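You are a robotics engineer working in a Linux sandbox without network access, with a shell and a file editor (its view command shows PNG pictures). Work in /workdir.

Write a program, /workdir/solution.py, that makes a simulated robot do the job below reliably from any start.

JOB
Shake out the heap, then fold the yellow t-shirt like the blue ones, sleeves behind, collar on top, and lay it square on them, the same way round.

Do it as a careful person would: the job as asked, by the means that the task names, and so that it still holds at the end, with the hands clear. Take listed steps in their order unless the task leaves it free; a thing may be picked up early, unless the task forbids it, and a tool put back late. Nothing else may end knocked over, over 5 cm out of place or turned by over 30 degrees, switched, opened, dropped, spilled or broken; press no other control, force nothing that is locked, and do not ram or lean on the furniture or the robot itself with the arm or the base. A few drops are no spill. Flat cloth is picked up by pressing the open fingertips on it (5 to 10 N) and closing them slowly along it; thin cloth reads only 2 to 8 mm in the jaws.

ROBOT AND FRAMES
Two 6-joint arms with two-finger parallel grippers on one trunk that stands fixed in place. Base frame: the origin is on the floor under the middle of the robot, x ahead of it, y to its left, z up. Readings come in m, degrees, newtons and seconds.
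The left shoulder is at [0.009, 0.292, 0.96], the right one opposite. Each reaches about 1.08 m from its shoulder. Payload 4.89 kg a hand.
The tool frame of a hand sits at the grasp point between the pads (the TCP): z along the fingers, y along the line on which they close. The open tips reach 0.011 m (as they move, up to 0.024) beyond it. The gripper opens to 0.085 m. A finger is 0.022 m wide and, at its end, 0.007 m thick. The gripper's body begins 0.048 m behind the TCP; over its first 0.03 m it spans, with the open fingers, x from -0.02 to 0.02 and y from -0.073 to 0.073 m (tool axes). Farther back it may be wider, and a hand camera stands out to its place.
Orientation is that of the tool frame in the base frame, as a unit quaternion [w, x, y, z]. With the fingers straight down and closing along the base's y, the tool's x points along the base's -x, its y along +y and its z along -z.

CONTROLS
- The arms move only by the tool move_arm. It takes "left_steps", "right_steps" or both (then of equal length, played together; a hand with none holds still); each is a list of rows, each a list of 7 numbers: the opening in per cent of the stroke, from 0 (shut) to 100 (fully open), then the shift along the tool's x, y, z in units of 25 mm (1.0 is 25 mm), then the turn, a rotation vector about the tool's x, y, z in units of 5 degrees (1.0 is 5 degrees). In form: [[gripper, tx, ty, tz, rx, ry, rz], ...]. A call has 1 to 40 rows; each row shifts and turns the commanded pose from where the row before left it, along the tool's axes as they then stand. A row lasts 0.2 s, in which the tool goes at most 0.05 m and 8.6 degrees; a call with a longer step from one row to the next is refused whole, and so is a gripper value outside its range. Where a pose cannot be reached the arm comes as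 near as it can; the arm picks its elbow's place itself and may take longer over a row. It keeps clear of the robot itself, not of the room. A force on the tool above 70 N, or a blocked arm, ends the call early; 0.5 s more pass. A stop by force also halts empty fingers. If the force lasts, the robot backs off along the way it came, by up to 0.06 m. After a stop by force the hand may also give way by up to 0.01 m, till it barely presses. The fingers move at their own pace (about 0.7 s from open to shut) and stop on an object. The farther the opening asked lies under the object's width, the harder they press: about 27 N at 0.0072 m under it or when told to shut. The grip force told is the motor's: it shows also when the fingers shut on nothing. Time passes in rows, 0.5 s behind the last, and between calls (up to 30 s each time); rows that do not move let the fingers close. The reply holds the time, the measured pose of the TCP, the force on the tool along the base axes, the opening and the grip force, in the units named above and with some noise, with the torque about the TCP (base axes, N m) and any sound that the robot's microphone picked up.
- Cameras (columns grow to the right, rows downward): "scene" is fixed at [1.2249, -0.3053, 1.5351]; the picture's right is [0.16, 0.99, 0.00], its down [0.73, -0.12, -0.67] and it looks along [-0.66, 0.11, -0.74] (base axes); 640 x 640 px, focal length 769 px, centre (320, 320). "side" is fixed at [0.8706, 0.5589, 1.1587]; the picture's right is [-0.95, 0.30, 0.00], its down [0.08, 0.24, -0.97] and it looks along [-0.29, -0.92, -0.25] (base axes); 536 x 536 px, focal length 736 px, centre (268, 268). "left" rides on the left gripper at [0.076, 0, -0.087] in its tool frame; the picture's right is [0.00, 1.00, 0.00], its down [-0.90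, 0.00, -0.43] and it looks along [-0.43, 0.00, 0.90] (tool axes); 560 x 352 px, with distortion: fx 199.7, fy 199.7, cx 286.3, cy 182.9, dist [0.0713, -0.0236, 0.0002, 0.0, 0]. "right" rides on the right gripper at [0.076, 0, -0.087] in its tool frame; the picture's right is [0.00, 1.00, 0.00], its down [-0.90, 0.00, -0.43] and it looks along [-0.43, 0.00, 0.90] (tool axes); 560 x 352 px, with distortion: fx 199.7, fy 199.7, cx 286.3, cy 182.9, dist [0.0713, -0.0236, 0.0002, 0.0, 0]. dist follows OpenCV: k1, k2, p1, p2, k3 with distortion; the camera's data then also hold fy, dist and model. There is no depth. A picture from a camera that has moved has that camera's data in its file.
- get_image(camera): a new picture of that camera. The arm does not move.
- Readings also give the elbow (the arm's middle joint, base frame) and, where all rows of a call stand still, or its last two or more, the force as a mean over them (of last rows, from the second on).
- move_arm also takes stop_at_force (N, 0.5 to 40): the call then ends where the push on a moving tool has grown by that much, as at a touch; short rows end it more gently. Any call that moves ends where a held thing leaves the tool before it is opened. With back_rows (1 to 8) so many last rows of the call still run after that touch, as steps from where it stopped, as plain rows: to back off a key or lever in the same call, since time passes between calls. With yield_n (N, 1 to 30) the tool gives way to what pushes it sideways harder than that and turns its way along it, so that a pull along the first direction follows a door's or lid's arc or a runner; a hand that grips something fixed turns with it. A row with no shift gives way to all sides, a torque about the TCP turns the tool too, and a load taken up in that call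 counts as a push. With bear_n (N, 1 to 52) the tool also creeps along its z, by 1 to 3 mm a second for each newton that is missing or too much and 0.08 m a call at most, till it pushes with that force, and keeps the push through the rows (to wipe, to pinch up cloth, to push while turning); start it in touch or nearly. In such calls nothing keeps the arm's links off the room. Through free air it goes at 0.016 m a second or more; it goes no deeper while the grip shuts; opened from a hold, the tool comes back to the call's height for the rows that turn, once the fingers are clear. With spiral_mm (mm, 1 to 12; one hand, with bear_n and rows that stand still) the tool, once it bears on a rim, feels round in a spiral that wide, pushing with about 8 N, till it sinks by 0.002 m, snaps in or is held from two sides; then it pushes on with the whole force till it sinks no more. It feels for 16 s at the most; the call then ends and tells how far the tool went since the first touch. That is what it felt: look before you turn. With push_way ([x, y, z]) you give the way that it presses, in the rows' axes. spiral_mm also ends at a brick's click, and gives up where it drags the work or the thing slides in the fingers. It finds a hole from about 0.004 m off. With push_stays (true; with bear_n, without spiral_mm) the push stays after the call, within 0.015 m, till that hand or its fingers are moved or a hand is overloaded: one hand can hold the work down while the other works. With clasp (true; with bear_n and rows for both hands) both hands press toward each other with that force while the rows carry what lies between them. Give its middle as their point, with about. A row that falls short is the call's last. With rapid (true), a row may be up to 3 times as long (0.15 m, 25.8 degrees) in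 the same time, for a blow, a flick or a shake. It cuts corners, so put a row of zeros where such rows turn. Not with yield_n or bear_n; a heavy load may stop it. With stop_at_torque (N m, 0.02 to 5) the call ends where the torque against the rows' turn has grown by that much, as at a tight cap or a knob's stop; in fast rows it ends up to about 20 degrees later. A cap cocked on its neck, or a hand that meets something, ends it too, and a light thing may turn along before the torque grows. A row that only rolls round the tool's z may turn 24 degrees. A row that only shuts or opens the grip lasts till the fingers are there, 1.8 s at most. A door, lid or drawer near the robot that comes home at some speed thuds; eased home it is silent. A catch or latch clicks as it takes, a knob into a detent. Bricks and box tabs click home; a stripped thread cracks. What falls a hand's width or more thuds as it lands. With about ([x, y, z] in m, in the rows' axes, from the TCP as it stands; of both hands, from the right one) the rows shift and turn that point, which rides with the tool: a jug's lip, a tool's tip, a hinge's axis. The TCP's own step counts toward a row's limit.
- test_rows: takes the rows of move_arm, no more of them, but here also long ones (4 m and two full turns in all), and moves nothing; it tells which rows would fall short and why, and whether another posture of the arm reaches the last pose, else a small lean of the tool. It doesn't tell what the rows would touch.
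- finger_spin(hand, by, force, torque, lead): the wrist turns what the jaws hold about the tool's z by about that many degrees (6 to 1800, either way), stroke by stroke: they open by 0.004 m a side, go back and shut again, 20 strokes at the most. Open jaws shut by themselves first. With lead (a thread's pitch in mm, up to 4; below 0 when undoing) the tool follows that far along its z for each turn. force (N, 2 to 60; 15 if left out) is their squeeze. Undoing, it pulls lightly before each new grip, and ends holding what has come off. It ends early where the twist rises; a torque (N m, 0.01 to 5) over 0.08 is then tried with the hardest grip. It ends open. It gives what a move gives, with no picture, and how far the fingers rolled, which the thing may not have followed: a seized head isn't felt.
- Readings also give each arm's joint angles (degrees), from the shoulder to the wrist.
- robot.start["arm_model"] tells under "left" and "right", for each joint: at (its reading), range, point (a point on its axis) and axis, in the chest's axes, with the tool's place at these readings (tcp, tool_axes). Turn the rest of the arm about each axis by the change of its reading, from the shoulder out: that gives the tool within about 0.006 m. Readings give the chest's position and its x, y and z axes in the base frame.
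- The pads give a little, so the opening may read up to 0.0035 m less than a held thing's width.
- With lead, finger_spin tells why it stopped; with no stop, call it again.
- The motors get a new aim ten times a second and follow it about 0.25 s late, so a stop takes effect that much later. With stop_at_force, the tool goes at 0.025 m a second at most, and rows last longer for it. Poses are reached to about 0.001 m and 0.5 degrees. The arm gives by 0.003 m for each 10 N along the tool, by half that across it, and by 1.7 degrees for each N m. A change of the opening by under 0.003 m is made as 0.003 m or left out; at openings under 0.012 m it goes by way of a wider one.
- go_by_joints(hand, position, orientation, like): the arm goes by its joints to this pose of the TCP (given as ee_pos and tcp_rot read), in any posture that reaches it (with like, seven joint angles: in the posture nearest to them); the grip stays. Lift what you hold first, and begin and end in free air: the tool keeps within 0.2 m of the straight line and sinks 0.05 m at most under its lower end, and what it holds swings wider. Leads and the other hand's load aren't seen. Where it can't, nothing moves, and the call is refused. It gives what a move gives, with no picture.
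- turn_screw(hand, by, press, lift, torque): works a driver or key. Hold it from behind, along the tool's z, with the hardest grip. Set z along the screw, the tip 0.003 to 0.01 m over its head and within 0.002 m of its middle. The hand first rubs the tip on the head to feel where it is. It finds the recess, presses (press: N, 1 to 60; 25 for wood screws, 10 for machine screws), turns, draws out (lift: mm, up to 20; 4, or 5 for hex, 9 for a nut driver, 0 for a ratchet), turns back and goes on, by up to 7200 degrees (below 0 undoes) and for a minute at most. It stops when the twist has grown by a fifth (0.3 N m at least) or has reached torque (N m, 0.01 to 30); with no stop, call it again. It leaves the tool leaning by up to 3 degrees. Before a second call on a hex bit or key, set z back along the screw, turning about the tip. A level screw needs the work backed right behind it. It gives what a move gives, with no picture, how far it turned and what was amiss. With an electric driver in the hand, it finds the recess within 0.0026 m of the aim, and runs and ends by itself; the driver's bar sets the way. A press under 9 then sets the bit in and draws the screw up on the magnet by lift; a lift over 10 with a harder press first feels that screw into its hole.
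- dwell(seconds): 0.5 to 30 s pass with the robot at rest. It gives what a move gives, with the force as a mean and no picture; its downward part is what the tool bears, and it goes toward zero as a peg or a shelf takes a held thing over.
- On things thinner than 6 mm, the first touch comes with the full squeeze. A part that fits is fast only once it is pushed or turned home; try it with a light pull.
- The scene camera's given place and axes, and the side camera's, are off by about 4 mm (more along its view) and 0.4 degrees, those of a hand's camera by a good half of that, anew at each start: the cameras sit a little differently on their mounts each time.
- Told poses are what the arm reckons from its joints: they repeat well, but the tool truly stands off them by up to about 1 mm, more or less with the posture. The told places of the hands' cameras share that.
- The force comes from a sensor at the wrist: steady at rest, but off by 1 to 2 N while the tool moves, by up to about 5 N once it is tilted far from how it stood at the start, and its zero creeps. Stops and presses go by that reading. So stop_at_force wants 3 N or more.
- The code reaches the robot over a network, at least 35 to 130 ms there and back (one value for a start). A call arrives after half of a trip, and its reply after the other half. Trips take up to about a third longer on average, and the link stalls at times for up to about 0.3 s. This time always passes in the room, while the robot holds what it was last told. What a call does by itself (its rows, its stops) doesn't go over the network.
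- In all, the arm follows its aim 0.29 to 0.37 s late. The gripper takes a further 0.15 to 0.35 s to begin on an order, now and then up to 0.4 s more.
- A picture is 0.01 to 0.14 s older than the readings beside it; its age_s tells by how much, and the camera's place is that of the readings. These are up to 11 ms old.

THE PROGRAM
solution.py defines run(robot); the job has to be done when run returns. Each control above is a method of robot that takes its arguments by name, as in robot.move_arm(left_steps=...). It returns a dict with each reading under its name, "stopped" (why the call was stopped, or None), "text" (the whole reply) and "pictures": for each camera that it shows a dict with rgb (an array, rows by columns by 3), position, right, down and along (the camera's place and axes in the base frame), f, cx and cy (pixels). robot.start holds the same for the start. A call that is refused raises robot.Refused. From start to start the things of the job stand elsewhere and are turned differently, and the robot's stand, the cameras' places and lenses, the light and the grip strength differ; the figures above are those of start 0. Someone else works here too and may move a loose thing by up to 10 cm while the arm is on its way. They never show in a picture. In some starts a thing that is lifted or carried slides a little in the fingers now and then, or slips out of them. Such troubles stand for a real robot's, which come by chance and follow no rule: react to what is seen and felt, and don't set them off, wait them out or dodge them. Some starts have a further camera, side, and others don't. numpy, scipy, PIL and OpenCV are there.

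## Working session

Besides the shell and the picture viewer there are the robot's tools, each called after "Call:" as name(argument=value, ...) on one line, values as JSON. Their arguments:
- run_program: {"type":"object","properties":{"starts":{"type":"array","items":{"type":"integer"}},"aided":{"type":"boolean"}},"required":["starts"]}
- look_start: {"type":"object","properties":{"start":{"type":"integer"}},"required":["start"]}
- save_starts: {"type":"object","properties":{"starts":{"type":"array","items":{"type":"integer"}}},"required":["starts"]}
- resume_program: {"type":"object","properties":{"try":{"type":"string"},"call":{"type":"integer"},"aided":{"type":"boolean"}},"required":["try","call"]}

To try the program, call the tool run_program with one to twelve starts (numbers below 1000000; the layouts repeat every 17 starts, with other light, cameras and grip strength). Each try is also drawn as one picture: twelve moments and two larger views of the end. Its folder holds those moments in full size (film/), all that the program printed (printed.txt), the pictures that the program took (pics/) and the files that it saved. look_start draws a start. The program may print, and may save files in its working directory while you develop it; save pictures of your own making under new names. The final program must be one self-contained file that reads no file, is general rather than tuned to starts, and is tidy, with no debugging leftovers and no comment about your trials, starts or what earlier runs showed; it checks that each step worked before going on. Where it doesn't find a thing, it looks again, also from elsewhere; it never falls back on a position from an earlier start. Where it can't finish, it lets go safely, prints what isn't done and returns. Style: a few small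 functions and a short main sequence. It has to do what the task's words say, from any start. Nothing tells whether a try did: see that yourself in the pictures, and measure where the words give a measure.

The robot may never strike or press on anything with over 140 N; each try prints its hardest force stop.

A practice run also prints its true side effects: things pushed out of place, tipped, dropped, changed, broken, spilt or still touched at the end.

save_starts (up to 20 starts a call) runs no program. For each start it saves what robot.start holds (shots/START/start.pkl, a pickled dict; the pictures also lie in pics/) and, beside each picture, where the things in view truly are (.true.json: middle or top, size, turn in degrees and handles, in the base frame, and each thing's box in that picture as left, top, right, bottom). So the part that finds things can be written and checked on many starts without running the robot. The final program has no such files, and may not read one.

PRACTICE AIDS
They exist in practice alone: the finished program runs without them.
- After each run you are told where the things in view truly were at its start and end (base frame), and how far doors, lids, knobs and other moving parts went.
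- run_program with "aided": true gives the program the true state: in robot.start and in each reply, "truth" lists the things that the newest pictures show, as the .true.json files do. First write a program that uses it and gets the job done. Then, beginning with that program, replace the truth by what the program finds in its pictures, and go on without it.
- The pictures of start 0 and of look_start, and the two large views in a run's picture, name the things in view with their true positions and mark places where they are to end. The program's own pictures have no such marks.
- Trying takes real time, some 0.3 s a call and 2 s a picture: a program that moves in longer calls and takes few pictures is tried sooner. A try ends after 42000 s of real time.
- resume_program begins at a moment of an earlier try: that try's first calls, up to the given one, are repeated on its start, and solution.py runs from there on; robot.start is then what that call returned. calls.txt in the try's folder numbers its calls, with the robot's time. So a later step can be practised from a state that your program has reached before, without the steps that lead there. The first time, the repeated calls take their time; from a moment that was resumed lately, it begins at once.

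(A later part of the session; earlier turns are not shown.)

Call:
run_program(starts=[0,7,4,5,10,12,15,16], aided=true)

```text
start 0: the program ran to its end; ended at 12 s after 10 calls; force stops 1, the hardest at 70 N; side effects: none; picture: runs/006_start0/film.png
truly, at the start (base frame, m): small yellow t-shirt middle [0.868, -0.247, 0.772], its own corners (two of the hem, then the upper outer ends) [[0.79, -0.262, 0.741], [0.86, -0.244, 0.741], [0.93, -0.338, 0.741], [0.803, -0.178, 0.741]], the middle of its top edge [0.954, -0.258, 0.745], 21% lying open; folded blue t-shirt middle [0.585, -0.151, 0.771], turned -91.0 degrees; folded blue t-shirt middle [0.584, -0.16, 0.75], turned -93.0 degrees
truly, at the end (base frame, m): small yellow t-shirt middle [0.868, -0.246, 0.772], its own corners (two of the hem, then the upper outer ends) [[0.79, -0.262, 0.741], [0.86, -0.244, 0.741], [0.93, -0.338, 0.741], [0.803, -0.178, 0.741]], the middle of its top edge [0.954, -0.258, 0.745], 21% lying open; folded blue t-shirt middle [0.585, -0.151, 0.771], turned -91.0 degrees; folded blue t-shirt middle [0.584, -0.16, 0.75], turned -93.0 degrees
trouble stopped in row 4 (right hand): the force on the tool passed its limit at 70 N (the readings are from after the stop); the commanded pose is now the measured one

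start 7: the program ran to its end; ended at 23 s after 13 calls; force stops 0; side effects: child tee is still touched; picture: runs/006_start7/film.png
truly, at the start (base frame, m): small yellow t-shirt middle [0.693, -0.268, 0.772], its own corners (two of the hem, then the upper outer ends) [[0.613, -0.267, 0.741], [0.686, -0.264, 0.741], [0.735, -0.37, 0.741], [0.643, -0.187, 0.741]], the middle of its top edge [0.775, -0.297, 0.745], 20% lying open; folded blue t-shirt middle [0.383, -0.181, 0.771], turned -112.0 degrees; folded blue t-shirt middle [0.377, -0.184, 0.75], turned -114.0 degrees
truly, at the end (base frame, m): small yellow t-shirt middle [0.69, -0.259, 0.765], its own corners (two of the hem, then the upper outer ends) [[0.616, -0.253, 0.741], [0.688, -0.267, 0.741], [0.735, -0.37, 0.741], [0.654, -0.173, 0.741]], the middle of its top edge [0.775, -0.298, 0.745], 20% lying open; folded blue t-shirt middle [0.383, -0.181, 0.771], turned -112.0 degrees; folded blue t-shirt middle [0.377, -0.184, 0.75], turned -114.0 degrees
trouble the fingers shut on nothing

start 4: the program ran to its end; ended at 177 s after 83 calls; force stops 0; side effects: none; picture: runs/006_start4/film.png
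truly, at the start (base frame, m): small yellow t-shirt middle [0.762, -0.004, 0.772], its own corners (two of the hem, then the upper outer ends) [[0.683, 0.005, 0.741], [0.756, 0.0, 0.741], [0.793, -0.11, 0.741], [0.721, 0.081, 0.741]], the middle of its top edge [0.84, -0.042, 0.745], 20% lying open; folded blue t-shirt middle [0.469, -0.022, 0.771], turned -80.0 degrees; folded blue t-shirt middle [0.471, -0.024, 0.75], turned -83.0 degrees
truly, at the end (base frame, m): small yellow t-shirt middle [0.449, 0.008, 0.79], its own corners (two of the hem, then the upper outer ends) [[0.398, 0.153, 0.742], [0.465, 0.071, 0.757], [0.495, -0.049, 0.783], [0.476, 0.017, 0.797]], the middle of its top edge [0.591, -0.001, 0.777], 34% lying open; folded blue t-shirt middle [0.469, -0.022, 0.771], turned -80.0 degrees; folded blue t-shirt middle [0.471, -0.024, 0.75], turned -83.0 degrees

start 5: the program ran to its end; ended at 45 s after 23 calls; force stops 0; side effects: none; picture: runs/006_start5/film.png
truly, at the start (base frame, m): small yellow t-shirt middle [0.799, 0.076, 0.772], its own corners (two of the hem, then the upper outer ends) [[0.725, 0.048, 0.741], [0.792, 0.077, 0.741], [0.875, -0.004, 0.741], [0.724, 0.133, 0.741]], the middle of its top edge [0.886, 0.079, 0.745], 21% lying open; folded blue t-shirt middle [0.503, 0.166, 0.771], turned -59.0 degrees; folded blue t-shirt middle [0.505, 0.155, 0.75], turned -61.0 degrees
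truly, at the end (base frame, m): small yellow t-shirt middle [0.526, 0.736, 0.759], its own corners (two of the hem, then the upper outer ends) [[0.605, 0.767, 0.779], [0.529, 0.741, 0.741], [0.627, 0.715, 0.741], [0.386, 0.78, 0.749]], the middle of its top edge [0.557, 0.711, 0.764], 27% lying open
trouble the cloth lies out of reach

start 10: the program ran to its end; ended at 183 s after 84 calls; force stops 0; side effects: none; picture: runs/006_start10/film.png
truly, at the start (base frame, m): small yellow t-shirt middle [0.816, -0.246, 0.772], its own corners (two of the hem, then the upper outer ends) [[0.737, -0.238, 0.741], [0.81, -0.242, 0.741], [0.849, -0.352, 0.741], [0.774, -0.162, 0.741]], the middle of its top edge [0.896, -0.282, 0.745], 21% lying open; folded blue t-shirt middle [0.478, -0.235, 0.771], turned -99.0 degrees; folded blue t-shirt middle [0.475, -0.249, 0.75], turned -101.0 degrees
truly, at the end (base frame, m): small yellow t-shirt middle [0.428, -0.193, 0.785], its own corners (two of the hem, then the upper outer ends) [[0.443, -0.074, 0.748], [0.469, -0.089, 0.747], [0.431, -0.266, 0.804], [0.39, -0.111, 0.756]], the middle of its top edge [0.57, -0.239, 0.788], 36% lying open; folded blue t-shirt middle [0.478, -0.235, 0.771], turned -99.0 degrees; folded blue t-shirt middle [0.475, -0.249, 0.75], turned -101.0 degrees

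start 12: the program ran to its end; ended at 52 s after 26 calls; force stops 0; side effects: child tee is still touched; picture: runs/006_start12/film.png
truly, at the start (base frame, m): small yellow t-shirt middle [0.717, 0.096, 0.772], its own corners (two of the hem, then the upper outer ends) [[0.643, 0.066, 0.741], [0.709, 0.097, 0.741], [0.795, 0.018, 0.741], [0.64, 0.151, 0.741]], the middle of its top edge [0.804, 0.101, 0.745], 20% lying open; folded blue t-shirt middle [0.518, 0.242, 0.771], turned -70.0 degrees; folded blue t-shirt middle [0.521, 0.236, 0.75], turned -73.0 degrees
truly, at the end (base frame, m): small yellow t-shirt middle [0.328, 0.562, 0.947], its own corners (two of the hem, then the upper outer ends) [[0.331, 0.714, 1.156], [0.332, 0.42, 1.145], [0.354, 0.372, 0.82], [0.341, 0.761, 0.835]], the middle of its top edge [0.337, 0.56, 0.754], 15% lying open
trouble an arm fell short of its goal

start 15: the program ran to its end; ended at 174 s after 84 calls; force stops 0; side effects: none; picture: runs/006_start15/film.png
truly, at the start (base frame, m): small yellow t-shirt middle [0.859, -0.206, 0.772], its own corners (two of the hem, then the upper outer ends) [[0.784, -0.181, 0.741], [0.854, -0.201, 0.741], [0.869, -0.316, 0.741], [0.837, -0.115, 0.741]], the middle of its top edge [0.929, -0.258, 0.745], 20% lying open; folded blue t-shirt middle [0.5, -0.195, 0.771], turned -88.0 degrees; folded blue t-shirt middle [0.5, -0.202, 0.75], turned -90.0 degrees
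truly, at the end (base frame, m): small yellow t-shirt middle [0.467, -0.168, 0.779], its own corners (two of the hem, then the upper outer ends) [[0.366, 0.03, 0.742], [0.539, -0.054, 0.742], [0.453, -0.355, 0.745], [0.489, -0.121, 0.795]], the middle of its top edge [0.619, -0.198, 0.778], 48% lying open; folded blue t-shirt middle [0.5, -0.195, 0.771], turned -88.0 degrees; folded blue t-shirt middle [0.5, -0.202, 0.75], turned -90.0 degrees

start 16: the program ran to its end; ended at 44 s after 23 calls; force stops 0; side effects: none; picture: runs/006_start16/film.png
truly, at the start (base frame, m): small yellow t-shirt middle [0.824, 0.18, 0.772], its own corners (two of the hem, then the upper outer ends) [[0.748, 0.157, 0.741], [0.816, 0.182, 0.741], [0.894, 0.095, 0.741], [0.753, 0.242, 0.741]], the middle of its top edge [0.911, 0.176, 0.745], 21% lying open; folded blue t-shirt middle [0.56, 0.264, 0.771], turned -68.0 degrees; folded blue t-shirt middle [0.562, 0.257, 0.75], turned -71.0 degrees
truly, at the end (base frame, m): small yellow t-shirt middle [0.546, 0.308, 0.797], its own corners (two of the hem, then the upper outer ends) [[0.559, 0.306, 0.783], [0.549, 0.271, 0.807], [0.354, 0.272, 0.76], [0.623, 0.382, 0.741]], the middle of its top edge [0.576, 0.229, 0.812], 29% lying open
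trouble the cloth lies out of reach
```

```bash
cd /workdir; for s in 0 7 5 12 16; do echo "== $s"; cut -c1-260 runs/006_start$s/log.txt | tail -n 14; done
```

```text
== 0
layout 0 {'flaps': [{'seq': 'HS', 'taper': 0.005, 'su': 0.31, 'kw': {}}, {'seq': 'Sh', 'taper': 0.005, 'su': 0.31, 'kw': {}}], 'half': 2}
[    9s    2.7]  8r l:[0.622, 0.242, 1.221] y0 l[-3, -31] w85.3 F[0.6, 1.5, 0.2] r:[0.621, -0.131, 1.207] y-0 l[-2, 10] w85.3 F[-0.1, -0.7, -0.2] 
   truth left {'centre': [0.868, -0.247, 0.772], 'top_z': 0.851, 'own_corners': [[0.79, -0.262, 0.741], [0.86, -0.244, 0.741], [0.93, -0.338, 0.741], [0.803, -0.178, 0.741]], 'lies_open': 0.21, 'neck': [0.954, -0.258, 0.745]}
   truth right {'centre': [0.868, -0.247, 0.772], 'top_z': 0.851, 'own_corners': [[0.79, -0.262, 0.741], [0.86, -0.244, 0.741], [0.93, -0.338, 0.741], [0.803, -0.178, 0.741]], 'lies_open': 0.21, 'neck': [0.954, -0.258, 0.745]}
pile [ 0.578 -0.157] [ 1.    -0.002] 0.21790988337993622 0.1840129007101059 heap [ 0.865 -0.252]
lane 0.2
[   21s    6.4] 11r l:[0.843, -0.113, 0.948] y60 l[10, -27] w85.3 F[0.1, 0.7, 0.8] r:[0.907, -0.356, 0.965] y-0 l[-2, 24] w85.3 F[-0.3, 0.0, 0.1] 
   truth left {'centre': [0.868, -0.247, 0.772], 'top_z': 0.851, 'own_corners': [[0.79, -0.262, 0.741], [0.86, -0.244, 0.741], [0.93, -0.338, 0.741], [0.803, -0.178, 0.741]], 'lies_open': 0.21, 'neck': [0.954, -0.258, 0.745]}
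   truth right {'centre': [0.868, -0.247, 0.772], 'top_z': 0.851, 'own_corners': [[0.79, -0.262, 0.741], [0.86, -0.244, 0.741], [0.93, -0.338, 0.741], [0.803, -0.178, 0.741]], 'lies_open': 0.21, 'neck': [0.954, -0.258, 0.745]}
corners ({'at': array([ 0.784, -0.161]), 'inward': array([ 0.655, -0.755]), 'likeness': np.float64(0.9296617708256639)}, {'at': array([ 0.93 , -0.359]), 'inward': array([-0.089,  0.996]), 'likeness': np.float64(0.9746474025956481)})
[   35s   10.6] 15r l:[0.805, -0.192, 0.883] y-49 l[12, -12] w34.5 F[0.4, 0.0, 0.9] r:[0.932, -0.33, 0.883] y-85 l[0, 0] w33.9 F[-0.3, -0.5, 0.1] 
[   44s   11.9]  5r l:[0.804, -0.193, 0.83] y-49 l[10, -10] w34.5 F[-1.3, -0.7, 1.7] r:[0.933, -0.329, 0.83] y-85 l[0, 0] w33.9 F[-0.8, -0.1, 1.3] stopped in row 4 (right hand): the force on the tool passed its limit at 70 N (the readings are from after the st
   truth left {'centre': [0.868, -0.246, 0.772], 'top_z': 0.851, 'own_corners': [[0.79, -0.262, 0.741], [0.86, -0.244, 0.741], [0.93, -0.338, 0.741], [0.803, -0.178, 0.741]], 'lies_open': 0.21, 'neck': [0.954, -0.258, 0.745]}
   truth scene {'centre': [0.868, -0.246, 0.772], 'top_z': 0.851, 'own_corners': [[0.79, -0.262, 0.741], [0.86, -0.244, 0.741], [0.93, -0.338, 0.741], [0.803, -0.178, 0.741]], 'lies_open': 0.21, 'neck': [0.954, -0.258, 0.745]}
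== 7
   truth right {'centre': [0.693, -0.268, 0.772], 'top_z': 0.851, 'own_corners': [[0.613, -0.267, 0.741], [0.686, -0.264, 0.741], [0.735, -0.37, 0.741], [0.643, -0.187, 0.741]], 'lies_open': 0.2, 'neck': [0.775, -0.297, 0.745]}
[   18s    7.0] 13r l:[0.449, 0.799, 1.098] y0 l[0, 0] w85.2 F[0.4, 0.2, 0.2] r:[0.452, -0.179, 1.043] y-0 l[-4, 0] w85.2 F[-0.2, 0.0, 0.3] 
   truth right {'centre': [0.693, -0.268, 0.772], 'top_z': 0.851, 'own_corners': [[0.613, -0.267, 0.741], [0.686, -0.264, 0.741], [0.735, -0.37, 0.741], [0.643, -0.187, 0.741]], 'lies_open': 0.2, 'neck': [0.775, -0.297, 0.745]}
pile [ 0.383 -0.183] [ 0.93  -0.368] 0.21351608228683472 0.18072105538845062 heap [ 0.689 -0.269]
lane 0.2
[   32s   13.3] 22r l:[0.699, -0.176, 0.975] y0 l[6, -21] w85.2 F[-0.1, 0.5, 0.2] r:[0.731, -0.372, 0.965] y0 l[-2, 24] w85.2 F[0.6, 1.1, -2.0] 
   truth left {'centre': [0.693, -0.268, 0.772], 'top_z': 0.851, 'own_corners': [[0.613, -0.267, 0.741], [0.686, -0.264, 0.741], [0.735, -0.37, 0.741], [0.643, -0.187, 0.741]], 'lies_open': 0.2, 'neck': [0.775, -0.297, 0.745]}
   truth right {'centre': [0.693, -0.268, 0.772], 'top_z': 0.851, 'own_corners': [[0.613, -0.267, 0.741], [0.686, -0.264, 0.741], [0.735, -0.37, 0.741], [0.643, -0.187, 0.741]], 'lies_open': 0.2, 'neck': [0.775, -0.297, 0.745]}
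corners ({'at': array([ 0.6  , -0.209]), 'inward': array([ 0.969, -0.247]), 'likeness': np.float64(0.7137666161390547)}, {'at': array([ 0.735, -0.388]), 'inward': array([0.096, 0.995]), 'likeness': np.float64(0.9926281065021879)})
[   45s   17.8] 12r l:[0.625, -0.222, 0.882] y-14 l[0, 0] w34.5 F[0.3, 0.4, 0.3] r:[0.742, -0.359, 0.882] y84 l[0, 0] w33.6 F[0.1, -0.1, -0.2] 
[  116s   20.6]  5r l:[0.626, -0.223, 0.748] y-14 l[0, 0] w34.5 F[-1.0, -0.5, 12.0] r:[0.742, -0.359, 0.743] y84 l[0, 0] w33.6 F[-0.6, -0.1, -0.4] 
[  195s   22.6]  6r l:[0.626, -0.218, 0.751] y-14 l[0, 0] w0.0 F[-0.3, -1.6, 5.4] r:[0.737, -0.359, 0.742] y84 l[0, 0] w4.8 F[-1.2, -0.3, 6.7] 
   truth left {'centre': [0.69, -0.259, 0.765], 'top_z': 0.827, 'own_corners': [[0.616, -0.253, 0.741], [0.688, -0.267, 0.741], [0.734, -0.37, 0.741], [0.654, -0.173, 0.741]], 'lies_open': 0.2, 'neck': [0.775, -0.298, 0.745]}
   truth scene {'centre': [0.69, -0.259, 0.765], 'top_z': 0.827, 'own_corners': [[0.616, -0.253, 0.741], [0.688, -0.267, 0.741], [0.734, -0.37, 0.741], [0.654, -0.173, 0.741]], 'lies_open': 0.2, 'neck': [0.775, -0.298, 0.745]}
== 5
[  287s   16.1] 10r l:[0.664, 0.252, 1.061] y-53 l[0, 0] w5.3 F[-0.5, 0.3, -0.5] r:[0.775, 0.107, 1.061] y-79 l[8, 18] w5.3 F[-1.1, -0.2, -1.0] 
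[  375s   18.7]  9r l:[0.599, 0.622, 1.178] y-90 l[0, 0] w4.8 F[-0.5, -0.3, 0.7] r:[0.599, 0.377, 1.177] y-90 l[12, 36] w5.3 F[-1.6, -1.3, -1.3] 
[  475s   22.7]  6r l:[0.599, 0.682, 1.177] y-90 l[0, 0] w4.8 F[-0.4, -0.9, -0.3] r:[0.599, 0.318, 1.177] y-90 l[12, 36] w5.3 F[-1.2, -0.9, -0.8] 
[  548s   24.9]  6r l:[0.599, 0.71, 1.178] y-90 l[0, 0] w4.8 F[-0.2, 0.7, -0.2] r:[0.598, 0.29, 1.177] y-90 l[12, 36] w3.6 F[-1.7, -1.8, -1.0] stopped in row 4 (left hand): the force on the tool changed by as much as was asked; the commanded pose now lies on t
[  610s   27.1]  4r l:[0.599, 0.745, 1.179] y-90 l[0, 0] w4.8 F[0.1, 0.3, -0.9] r:[0.6, 0.255, 1.178] y-90 l[12, 36] w0.0 F[-1.8, -1.2, -1.1] 
[  668s   29.2]  4r l:[0.601, 0.78, 1.179] y-90 l[0, 0] w4.8 F[-0.6, 0.1, -0.2] r:[0.601, 0.22, 1.179] y-90 l[12, 36] w0.0 F[-1.7, -0.6, -1.1] 
[  735s   31.8]  8r l:[0.6, 0.773, 1.18] y-90 l[0, 0] w4.8 F[-0.2, 0.3, -0.5] r:[0.6, 0.227, 1.179] y-90 l[12, 36] w0.0 F[-1.6, -1.5, -0.9] 
[  792s   34.0]  7r l:[0.578, 0.772, 0.964] y-90 l[0, 0] w4.8 F[0.1, 0.2, -0.3] r:[0.579, 0.227, 0.963] y-90 l[8, 4] w0.0 F[-0.1, 0.0, -0.3] 
[  893s   37.0]  7r l:[0.365, 0.772, 0.764] y-90 l[0, 0] w4.8 F[0.3, -0.1, 0.0] r:[0.366, 0.227, 0.764] y-90 l[0, 0] w0.0 F[0.2, 0.6, -0.6] 
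[  970s   40.8]  7r l:[0.365, 0.772, 0.824] y-90 l[0, 0] w44.9 F[-0.3, 0.4, -0.2] r:[0.366, 0.227, 0.823] y-90 l[0, 0] w45.1 F[0.5, 0.0, -0.4] 
[  984s   44.8] 15r l:[0.522, 0.5, 1.186] y0 l[-2, 0] w84.7 F[-0.2, 0.9, 0.3] r:[0.45, -0.351, 1.099] y0 l[0, 0] w85.2 F[-0.3, -0.1, -0.5] 
   truth left {'centre': [0.526, 0.736, 0.759], 'top_z': 0.799, 'own_corners': [[0.605, 0.767, 0.779], [0.529, 0.741, 0.741], [0.627, 0.715, 0.741], [0.386, 0.78, 0.749]], 'lies_open': 0.27, 'neck': [0.557, 0.711, 0.764]}
   truth left {'centre': [0.526, 0.736, 0.759], 'top_z': 0.799, 'own_corners': [[0.605, 0.767, 0.779], [0.529, 0.741, 0.741], [0.627, 0.715, 0.741], [0.386, 0.78, 0.749]], 'lies_open': 0.27, 'neck': [0.557, 0.711, 0.764]}
   truth scene {'centre': [0.526, 0.736, 0.759], 'top_z': 0.799, 'own_corners': [[0.605, 0.767, 0.779], [0.529, 0.741, 0.741], [0.627, 0.715, 0.741], [0.386, 0.78, 0.749]], 'lies_open': 0.27, 'neck': [0.557, 0.711, 0.764]}
== 12
[  859s   38.1] 17r l:[0.524, 0.56, 1.185] y0 l[-2, 0] w84.9 F[-0.1, -0.1, 0.2] r:[0.448, -0.35, 1.1] y0 l[0, 0] w85.2 F[0.1, 0.0, -0.4] 
   truth left {'centre': [0.437, 0.586, 0.746], 'top_z': 0.773, 'own_corners': [[0.615, 0.744, 0.747], [0.616, 0.43, 0.742], [0.359, 0.349, 0.749], [0.377, 0.769, 0.753]], 'lies_open': 0.66, 'neck': [0.475, 0.574, 0.746]}
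[  882s   43.7] 19r l:[0.601, 0.725, 0.811] y-90 l[0, 0] w30.0 F[-0.1, -0.2, -0.2] r:[0.606, 0.443, 0.815] y-120 l[12, 22] w30.0 F[-0.2, -0.9, 0.9] 
[  897s   45.1]  4r l:[0.601, 0.725, 0.742] y-90 l[0, 0] w30.0 F[-0.3, 0.1, 0.4] r:[0.606, 0.443, 0.747] y-120 l[12, 22] w30.0 F[0.1, -0.6, 3.0] 
   infeasible {'left': array([0.587, 0.724, 0.742]), 'right': array([0.593, 0.45 , 0.746])}
   infeasible {'left': array([0.594, 0.724, 0.742]), 'right': array([0.599, 0.447, 0.746])}
   infeasible {'left': array([0.591, 0.724, 0.742]), 'right': array([0.596, 0.448, 0.746])}
   infeasible {'left': array([0.587, 0.724, 0.742]), 'right': array([0.593, 0.45 , 0.746])}
[  945s   47.0]  6r l:[0.588, 0.725, 0.742] y-90 l[0, 0] w4.5 F[-0.2, -2.0, 9.9] r:[0.596, 0.449, 0.747] y-120 l[12, 22] w2.7 F[1.9, -1.0, 7.2] 
hem end 0.715
[ 1024s   50.0] 11r l:[0.441, 0.695, 1.051] y-90 l[0, 0] w3.6 F[0.2, -0.2, -0.2] r:[0.441, 0.423, 1.051] y-120 l[-24, 36] w2.7 F[0.0, 0.8, -0.1] 
[ 1060s   51.8] 11r l:[0.33, 0.695, 1.156] y-90 l[0, 0] w3.6 F[0.3, -0.3, -0.1] r:[0.337, 0.422, 1.15] y-120 l[-35, 45] w2.7 F[0.6, 1.1, 0.3]  right hand out of reach, approached as far as the arm can: row 6 (row 6: joint 6 at its end (1 is at the shoulder); s
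   truth left {'centre': [0.326, 0.562, 0.947], 'top_z': 1.168, 'own_corners': [[0.331, 0.714, 1.156], [0.332, 0.42, 1.145], [0.36, 0.382, 0.82], [0.34, 0.763, 0.834]], 'lies_open': 0.15, 'neck': [0.328, 0.56, 0.754]}
   truth scene {'centre': [0.328, 0.562, 0.947], 'top_z': 1.168, 'own_corners': [[0.331, 0.714, 1.156], [0.332, 0.42, 1.145], [0.356, 0.375, 0.82], [0.341, 0.762, 0.834]], 'lies_open': 0.15, 'neck': [0.335, 0.56, 0.754]}
== 16
[  260s   16.6]  9r l:[0.693, 0.319, 1.051] y-56 l[0, 0] w6.4 F[0.1, -0.4, -0.2] r:[0.812, 0.174, 1.052] y70 l[15, 26] w2.9 F[-1.0, -2.4, 0.9] 
[  354s   19.5]  9r l:[0.6, 0.682, 1.178] y-90 l[0, 0] w6.4 F[0.2, -0.5, -0.5] r:[0.601, 0.433, 1.178] y60 l[30, 36] w2.9 F[-1.6, -3.0, 1.7] 
[  429s   22.7]  6r l:[0.6, 0.741, 1.178] y-90 l[0, 0] w6.4 F[-0.1, -0.7, -0.1] r:[0.601, 0.375, 1.178] y60 l[30, 36] w2.9 F[-1.6, -2.7, 1.4] 
[  476s   24.9]  6r l:[0.6, 0.766, 1.178] y-90 l[0, 0] w6.1 F[-0.6, -2.7, -0.3] r:[0.6, 0.349, 1.177] y60 l[30, 36] w2.9 F[-2.2, -0.6, 1.5] stopped in row 4 (right hand): the force on the tool changed by as much as was asked; the commanded pose now lies on the
[  514s   26.3]  4r l:[0.6, 0.785, 1.179] y-90 l[0, 0] w0.0 F[0.1, -0.4, 0.4] r:[0.601, 0.33, 1.179] y60 l[30, 36] w2.9 F[-1.7, -3.0, 1.6] stopped in row 3 (left hand): the held thing left the tool; the commanded pose is now the measured one stopped in row 3 (
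[  591s   29.2]  6r l:[0.6, 0.838, 1.179] y-90 l[0, 0] w0.0 F[0.3, -0.4, 0.2] r:[0.599, 0.278, 1.179] y60 l[30, 36] w2.9 F[-1.6, -2.9, 1.3] 
[  654s   31.8]  8r l:[0.6, 0.83, 1.179] y-90 l[0, 0] w0.0 F[0.0, -0.1, -0.2] r:[0.6, 0.285, 1.18] y60 l[30, 36] w2.9 F[-1.9, -3.2, 1.1] 
[  714s   34.0]  7r l:[0.578, 0.83, 0.963] y-90 l[0, 0] w0.0 F[0.3, -0.6, 1.0] r:[0.579, 0.285, 0.964] y60 l[4, 13] w2.9 F[-0.1, -0.8, 0.3] 
[  789s   36.3]  7r l:[0.365, 0.829, 0.764] y-90 l[0, 0] w0.0 F[-0.2, -0.3, -0.4] r:[0.366, 0.286, 0.764] y60 l[0, 0] w2.9 F[0.5, -0.6, 0.2] 
[  842s   39.1]  7r l:[0.365, 0.829, 0.824] y-90 l[0, 0] w44.7 F[-0.3, -0.5, -0.3] r:[0.365, 0.286, 0.823] y60 l[0, 0] w44.7 F[-0.1, -0.1, -0.7] 
[  854s   43.2] 16r l:[0.522, 0.558, 1.186] y0 l[-2, 0] w84.7 F[-0.2, 0.1, -0.2] r:[0.448, -0.35, 1.099] y-0 l[0, 0] w84.7 F[0.0, -0.2, 0.0] 
   truth left {'centre': [0.546, 0.308, 0.797], 'top_z': 0.85, 'own_corners': [[0.559, 0.306, 0.783], [0.549, 0.271, 0.807], [0.354, 0.272, 0.76], [0.623, 0.382, 0.741]], 'lies_open': 0.29, 'neck': [0.576, 0.229, 0.812]}
   truth left {'centre': [0.546, 0.308, 0.797], 'top_z': 0.85, 'own_corners': [[0.559, 0.306, 0.783], [0.549, 0.271, 0.807], [0.354, 0.272, 0.76], [0.623, 0.382, 0.741]], 'lies_open': 0.29, 'neck': [0.576, 0.229, 0.812]}
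   truth scene {'centre': [0.546, 0.308, 0.797], 'top_z': 0.85, 'own_corners': [[0.559, 0.306, 0.783], [0.549, 0.271, 0.807], [0.354, 0.272, 0.76], [0.623, 0.382, 0.741]], 'lies_open': 0.29, 'neck': [0.576, 0.229, 0.812]}
```

View /workdir/runs/006_start4/film.png

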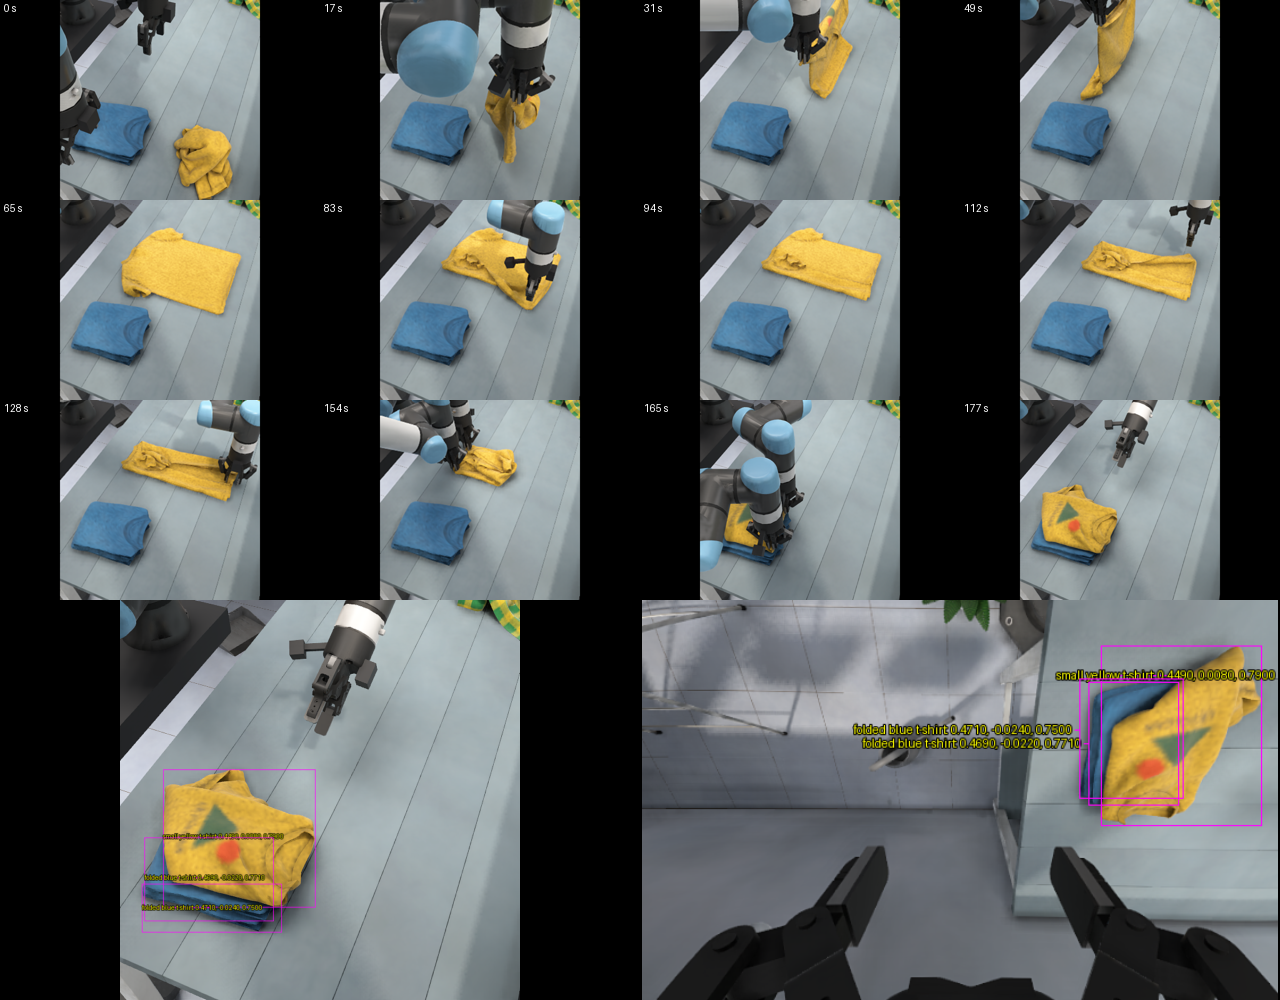

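```bash
cd /workdir/dev; for s in 4 10 15; do ls ../runs/006_start$s/pics | grep png | tr '\n' ' '; echo; done; R=0.27 python3 tops.py /tmp/a.png 4 0.0014 006_start4:'>7' 2>&1 | tail -3; grep -v truth ../runs/006_start4/log.txt | cut -c1-220 | tail -n 62
```

```text
000_left.png 000_right.png 000_scene.png 000_side.png 002_left.png 003_right.png 006_left.png 007_right.png 025_left.png 039_left.png 048_left.png 057_left.png 067_left.png 076_left.png 086_left.png 089_right.png 095_left.png 097_scene.png 100_scene.png 103_right.png 106_left.png 107_scene.png 
000_left.png 000_right.png 000_scene.png 000_side.png 002_left.png 003_right.png 006_left.png 007_right.png 025_left.png 040_left.png 049_left.png 059_left.png 068_left.png 077_left.png 087_left.png 090_right.png 096_left.png 098_scene.png 101_scene.png 104_right.png 107_left.png 108_scene.png 
000_left.png 000_right.png 000_scene.png 000_side.png 002_left.png 003_right.png 006_left.png 007_right.png 025_left.png 040_left.png 049_left.png 058_left.png 067_left.png 076_left.png 086_left.png 089_right.png 095_left.png 097_scene.png 100_scene.png 103_right.png 106_left.png 107_scene.png 
[  739s   30.5]  7r l:[0.578, 0.531, 0.964] y-90 l[0, 0] w5.2 F[-0.5, -0.8, -0.1] r:[0.578, 0.13, 0.963] y90 l[0, 0] w4.8 F[0.7, 1.4, 0.6] 
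[  816s   32.7]  7r l:[0.365, 0.53, 0.764] y-90 l[0, 0] w5.2 F[0.3, -0.6, 0.3] r:[0.364, 0.13, 0.764] y90 l[0, 0] w4.8 F[0.4, 0.9, 1.1] 
[  887s   35.6]  7r l:[0.365, 0.531, 0.824] y-90 l[0, 0] w45.1 F[-0.8, -0.2, -0.6] r:[0.364, 0.13, 0.824] y90 l[0, 0] w44.8 F[-0.3, 0.4, 0.9] 
[  899s   39.1] 13r l:[0.522, 0.33, 1.186] y0 l[-2, 0] w85.1 F[-0.2, -0.1, -0.4] r:[0.448, -0.35, 1.099] y0 l[0, 0] w84.7 F[1.0, 1.0, 0.5] 
[  910s   43.5] 15r l:[0.6, 0.487, 0.811] y-90 l[0, 0] w29.6 F[-0.4, 0.1, -0.2] r:[0.601, 0.208, 0.812] y-90 l[0, 0] w30.0 F[0.4, 0.3, 0.8] 
[  925s   45.1]  4r l:[0.601, 0.487, 0.742] y-90 l[0, 0] w29.6 F[-0.2, 0.1, 0.9] r:[0.602, 0.208, 0.742] y-90 l[0, 0] w30.0 F[0.4, 1.2, 1.6] 
[  978s   47.1]  6r l:[0.589, 0.487, 0.742] y-90 l[0, 0] w4.1 F[1.1, 0.1, 5.9] r:[0.59, 0.208, 0.742] y-90 l[0, 0] w2.2 F[2.2, 1.0, 6.1] 
hem end 0.755
[ 1029s   49.4]  7r l:[0.479, 0.471, 1.019] y-90 l[-1, 0] w2.2 F[-0.1, -0.2, -0.3] r:[0.48, 0.191, 1.02] y-90 l[0, 0] w2.2 F[0.7, 0.2, 0.3] 
[ 1074s   51.4]  6r l:[0.314, 0.471, 1.207] y-90 l[-6, 0] w2.2 F[0.0, -0.6, -0.6] r:[0.314, 0.192, 1.208] y-90 l[0, 0] w2.2 F[-0.5, 0.9, 1.0] 
[ 1123s   54.1]  5r l:[0.695, 0.469, 0.776] y-90 l[0, 0] w2.2 F[-0.6, 0.3, -0.2] r:[0.694, 0.191, 0.775] y-90 l[0, 0] w2.2 F[0.1, 0.6, 0.6] 
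[ 1168s   56.5]  3r l:[0.755, 0.47, 0.748] y-90 l[0, 0] w2.2 F[-0.8, -0.1, 0.1] r:[0.755, 0.19, 0.749] y-90 l[0, 6] w2.2 F[-1.2, 1.2, 1.9] 
[ 1201s   59.8]  7r l:[0.784, 0.47, 0.807] y-90 l[0, 0] w18.5 F[-0.2, 0.4, -0.2] r:[0.784, 0.19, 0.809] y-90 l[6, 6] w18.5 F[0.5, 0.8, 1.6] 
[ 1211s   64.8] 16r l:[0.581, 0.331, 1.185] y0 l[-2, 0] w85.1 F[0.1, -0.2, -0.1] r:[0.45, -0.351, 1.101] y0 l[0, 0] w85.1 F[-0.1, 0.9, 0.7] 
flap 1 S u 0.31 v 0.19635670745041212 line 0.09
[ 1218s   68.0] 10r l:[0.467, 0.141, 0.811] y2 l[0, 0] w29.6 F[0.0, -0.1, -0.3] 
[ 1233s   69.7]  4r l:[0.468, 0.141, 0.745] y2 l[0, 0] w30.3 F[-1.0, 0.7, 8.5] 
[ 1275s   71.7]  6r l:[0.467, 0.153, 0.746] y2 l[0, 0] w3.3 F[-0.3, -1.8, 6.3] 
[ 1333s   74.5] 10r l:[0.463, 0.312, 0.759] y2 l[0, 0] w3.3 F[-0.3, -0.1, -0.1] 
[ 1364s   76.8]  7r l:[0.462, 0.346, 0.819] y2 l[0, 0] w18.1 F[-0.5, -0.1, -0.4] 
[ 1372s   80.4]  9r l:[0.582, 0.331, 1.185] y-0 l[-2, 0] w85.1 F[-0.9, 0.5, -0.4] r:[0.449, -0.351, 1.101] y-0 l[0, 0] w85.1 F[0.1, 1.1, 0.9] 
flap 1 h u 0.054926973563641054 v 0.16009544937111136 line 0.08499999999999999
[ 1379s   83.4] 10r l:[0.722, 0.183, 0.812] y2 l[0, 0] w29.6 F[-0.3, 0.2, 0.0] 
[ 1390s   85.0]  4r l:[0.722, 0.184, 0.742] y2 l[0, 0] w29.6 F[-0.6, -0.3, 1.2] 
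[ 1424s   87.0]  6r l:[0.721, 0.196, 0.742] y2 l[0, 0] w3.0 F[-0.1, -2.1, 4.9] 
[ 1457s   89.1]  6r l:[0.759, 0.294, 0.751] y2 l[0, 0] w3.0 F[0.1, 0.1, 0.9] 
[ 1485s   91.3]  7r l:[0.758, 0.328, 0.811] y2 l[0, 0] w17.8 F[0.2, -0.1, 0.1] 
[ 1490s   94.0]  9r l:[0.582, 0.331, 1.184] y-0 l[-2, 0] w85.1 F[-0.1, 0.3, 0.0] r:[0.449, -0.351, 1.101] y-0 l[0, 0] w85.1 F[0.3, 0.7, 0.9] 
flap -1 S u 0.28 v 0.21101388740389784 line 0.09
[ 1496s   97.1] 10r l:[0.487, 0.527, 0.81] y2 l[0, 0] w30.0 F[0.0, 0.0, -0.1] 
[ 1508s   98.7]  4r l:[0.487, 0.527, 0.743] y2 l[0, 0] w30.0 F[-0.4, -0.4, 5.1] 
[ 1542s  100.7]  6r l:[0.488, 0.514, 0.743] y2 l[0, 0] w3.7 F[-0.7, 1.7, 5.8] 
[ 1597s  104.0] 12r l:[0.492, 0.325, 0.759] y2 l[0, 0] w3.3 F[-0.4, 0.6, -0.3] 
[ 1632s  106.2]  7r l:[0.493, 0.292, 0.819] y2 l[0, 0] w18.5 F[-0.5, 0.4, -0.4] 
[ 1642s  108.8]  9r l:[0.581, 0.33, 1.186] y-0 l[-2, 0] w84.7 F[-0.8, 0.0, -0.1] r:[0.449, -0.351, 1.101] y-0 l[0, 0] w85.1 F[0.6, 1.0, 1.0] 
flap -1 h u 0.0505711020811985 v 0.14389442963924456 line 0.08499999999999999
[ 1648s  111.9] 10r l:[0.718, 0.467, 0.811] y2 l[0, 0] w29.6 F[-0.3, 0.0, -0.2] 
[ 1662s  113.5]  4r l:[0.718, 0.466, 0.742] y2 l[0, 0] w30.0 F[-1.1, 0.0, 1.5] 
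[ 1703s  115.5]  6r l:[0.719, 0.455, 0.742] y2 l[0, 0] w3.3 F[-0.7, 2.2, 6.5] 
[ 1744s  117.6]  6r l:[0.756, 0.389, 0.751] y2 l[0, 0] w3.3 F[-1.1, 0.2, 0.3] 
[ 1774s  119.8]  7r l:[0.755, 0.355, 0.811] y2 l[0, 0] w18.5 F[-0.2, 0.3, 0.1] 
[ 1780s  122.5]  9r l:[0.582, 0.33, 1.186] y-0 l[-2, 0] w84.7 F[-0.1, 0.4, -0.4] r:[0.449, -0.351, 1.101] y-0 l[0, 0] w85.1 F[0.4, 0.3, 0.8] 
half 0.4331682793445432 {'left': array([0.783, 0.335])} 0.027451921026421022
[ 1787s  126.0] 12r l:[0.771, 0.335, 0.812] y-88 l[0, 0] w34.0 F[-0.3, -0.4, 0.2] 
[ 1802s  127.7]  4r l:[0.771, 0.335, 0.742] y-88 l[0, 0] w34.0 F[0.1, -0.1, 0.4] 
[ 1842s  129.7]  6r l:[0.758, 0.334, 0.742] y-88 l[0, 0] w3.0 F[1.7, 0.2, 5.6] 
[ 1892s  132.5] 10r l:[0.636, 0.33, 0.885] y-88 l[0, 0] w3.0 F[-0.2, 0.6, 0.0] 
[ 1943s  135.3] 10r l:[0.43, 0.323, 0.76] y-88 l[0, 0] w3.0 F[0.3, 0.1, 0.6] 
[ 1981s  137.6]  7r l:[0.396, 0.322, 0.819] y-88 l[0, 0] w17.8 F[-0.3, 0.4, -0.6] 
[ 1992s  140.8] 12r l:[0.537, 0.326, 1.039] y-0 l[-7, 0] w84.7 F[-0.2, 0.6, 0.2] r:[0.449, -0.351, 1.101] y-0 l[0, 0] w85.1 F[1.0, 0.7, 1.1] 
[ 2001s  145.2] 11r l:[0.448, 0.8, 1.1] y0 l[0, 0] w84.7 F[-0.3, -0.1, -0.5] r:[0.513, -0.013, 1.043] y-0 l[-4, 0] w85.1 F[0.0, 0.2, 1.0] 
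packet [0.501 0.326] [0.267 0.169] pile [ 0.464 -0.022] [0.985 0.171]
[ 2010s  149.6] 12r l:[0.384, 0.386, 0.815] y-88 l[8, 0] w48.1 F[-0.5, 0.1, 0.0] r:[0.387, 0.258, 0.816] y92 l[8, 0] w48.5 F[0.0, 0.8, 1.4] 
[ 2023s  151.2]  4r l:[0.383, 0.386, 0.746] y-88 l[8, 0] w48.1 F[-0.5, -0.3, 0.1] r:[0.388, 0.258, 0.746] y92 l[8, 0] w48.5 F[-0.3, 0.8, 1.3] 
[ 2081s  154.0]  6r l:[0.406, 0.387, 0.744] y-88 l[8, 0] w5.9 F[1.0, 0.1, 5.9] r:[0.41, 0.259, 0.744] y92 l[8, 0] w6.3 F[-0.3, 1.1, 4.7] 
[ 2162s  156.6]  9r l:[0.525, 0.391, 1.053] y-88 l[0, 0] w4.4 F[0.3, -0.5, -0.4] r:[0.53, 0.262, 1.053] y92 l[0, 0] w5.2 F[0.8, 1.4, 0.5] 
[ 2242s  159.6] 10r l:[0.332, 0.02, 1.05] y-80 l[0, 0] w4.4 F[-0.1, 0.1, -0.7] r:[0.353, -0.107, 1.05] y100 l[0, 0] w5.2 F[0.1, 1.0, 0.4] 
[ 2391s  162.9]  7r l:[0.411, 0.034, 0.913] y-80 l[0, 0] w4.4 F[-0.5, -0.1, -0.1] r:[0.432, -0.093, 0.913] y100 l[0, 0] w5.2 F[0.3, 1.1, 1.5] 
[ 2503s  165.2]  7r l:[0.541, 0.057, 0.794] y-80 l[0, 0] w4.8 F[-1.4, -1.1, 1.3] r:[0.561, -0.07, 0.794] y100 l[0, 0] w5.2 F[-1.1, 1.7, 4.1] 
[ 2561s  167.6]  7r l:[0.583, 0.065, 0.853] y-80 l[0, 0] w25.5 F[-0.7, 0.4, 0.1] r:[0.604, -0.064, 0.853] y100 l[0, 0] w26.3 F[-0.1, 0.2, 0.9] 
[ 2574s  172.1] 18r l:[0.447, 0.801, 1.1] y0 l[0, 0] w85.1 F[0.0, 0.6, 0.1] r:[0.513, -0.022, 0.983] y-0 l[-4, 0] w85.1 F[-0.1, 0.9, 1.1] 
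[ 2582s  176.3] 15r l:[0.529, 0.182, 0.87] y-0 l[-7, -56] w85.1 F[-3.2, 0.1, -1.1] r:[0.45, -0.35, 1.099] y-0 l[0, 0] w85.1 F[0.7, 1.0, 0.9] 
```

View /workdir/runs/006_start10/film.png

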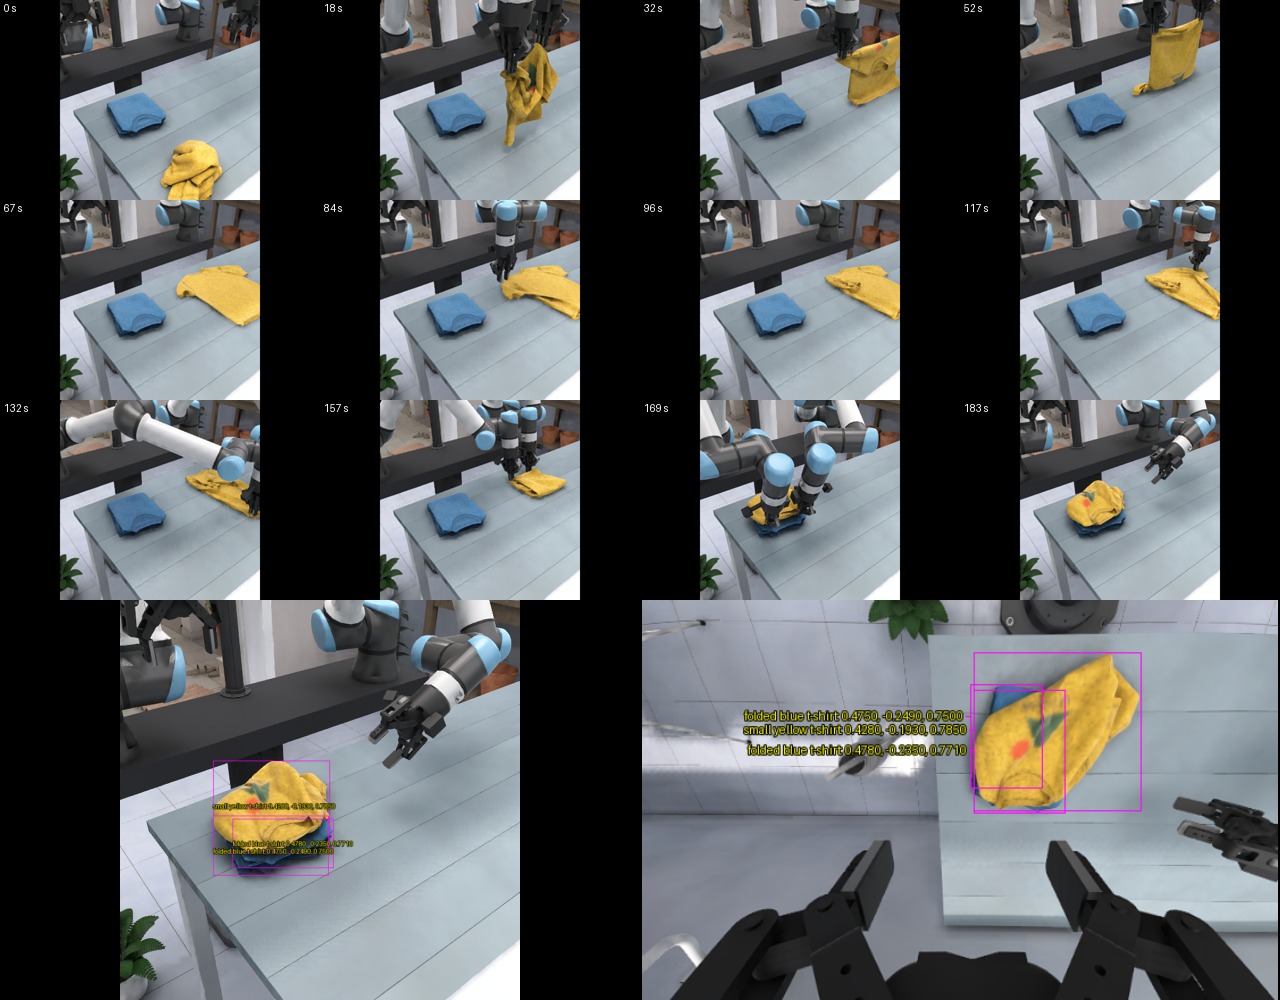

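View /workdir/runs/006_start15/film.png

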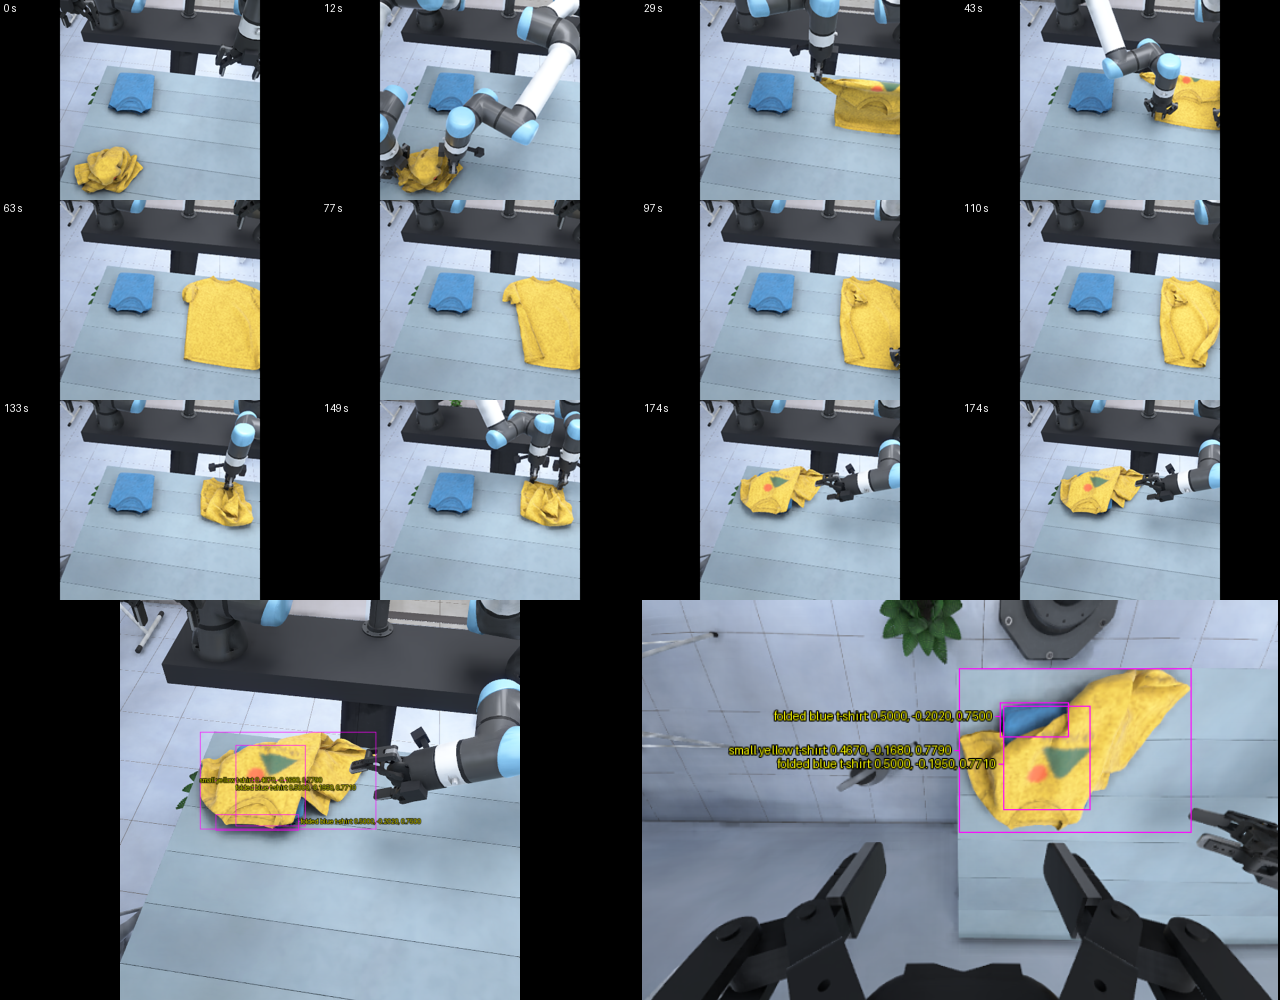

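```bash
cd /workdir/dev; R=0.27 python3 tops.py /tmp/a.png 4 0.0013 006_start4:25,39,48,57,67,76,86,103; R=0.27 python3 tops.py /tmp/b.png 4 0.0013 006_start10:25,40,49,59,68,77,87,104;  R=0.27 python3 tops.py /tmp/c.png 4 0.0013 006_start15:25,40,49,58,67,76,86,103
```

```text
(no output)
```

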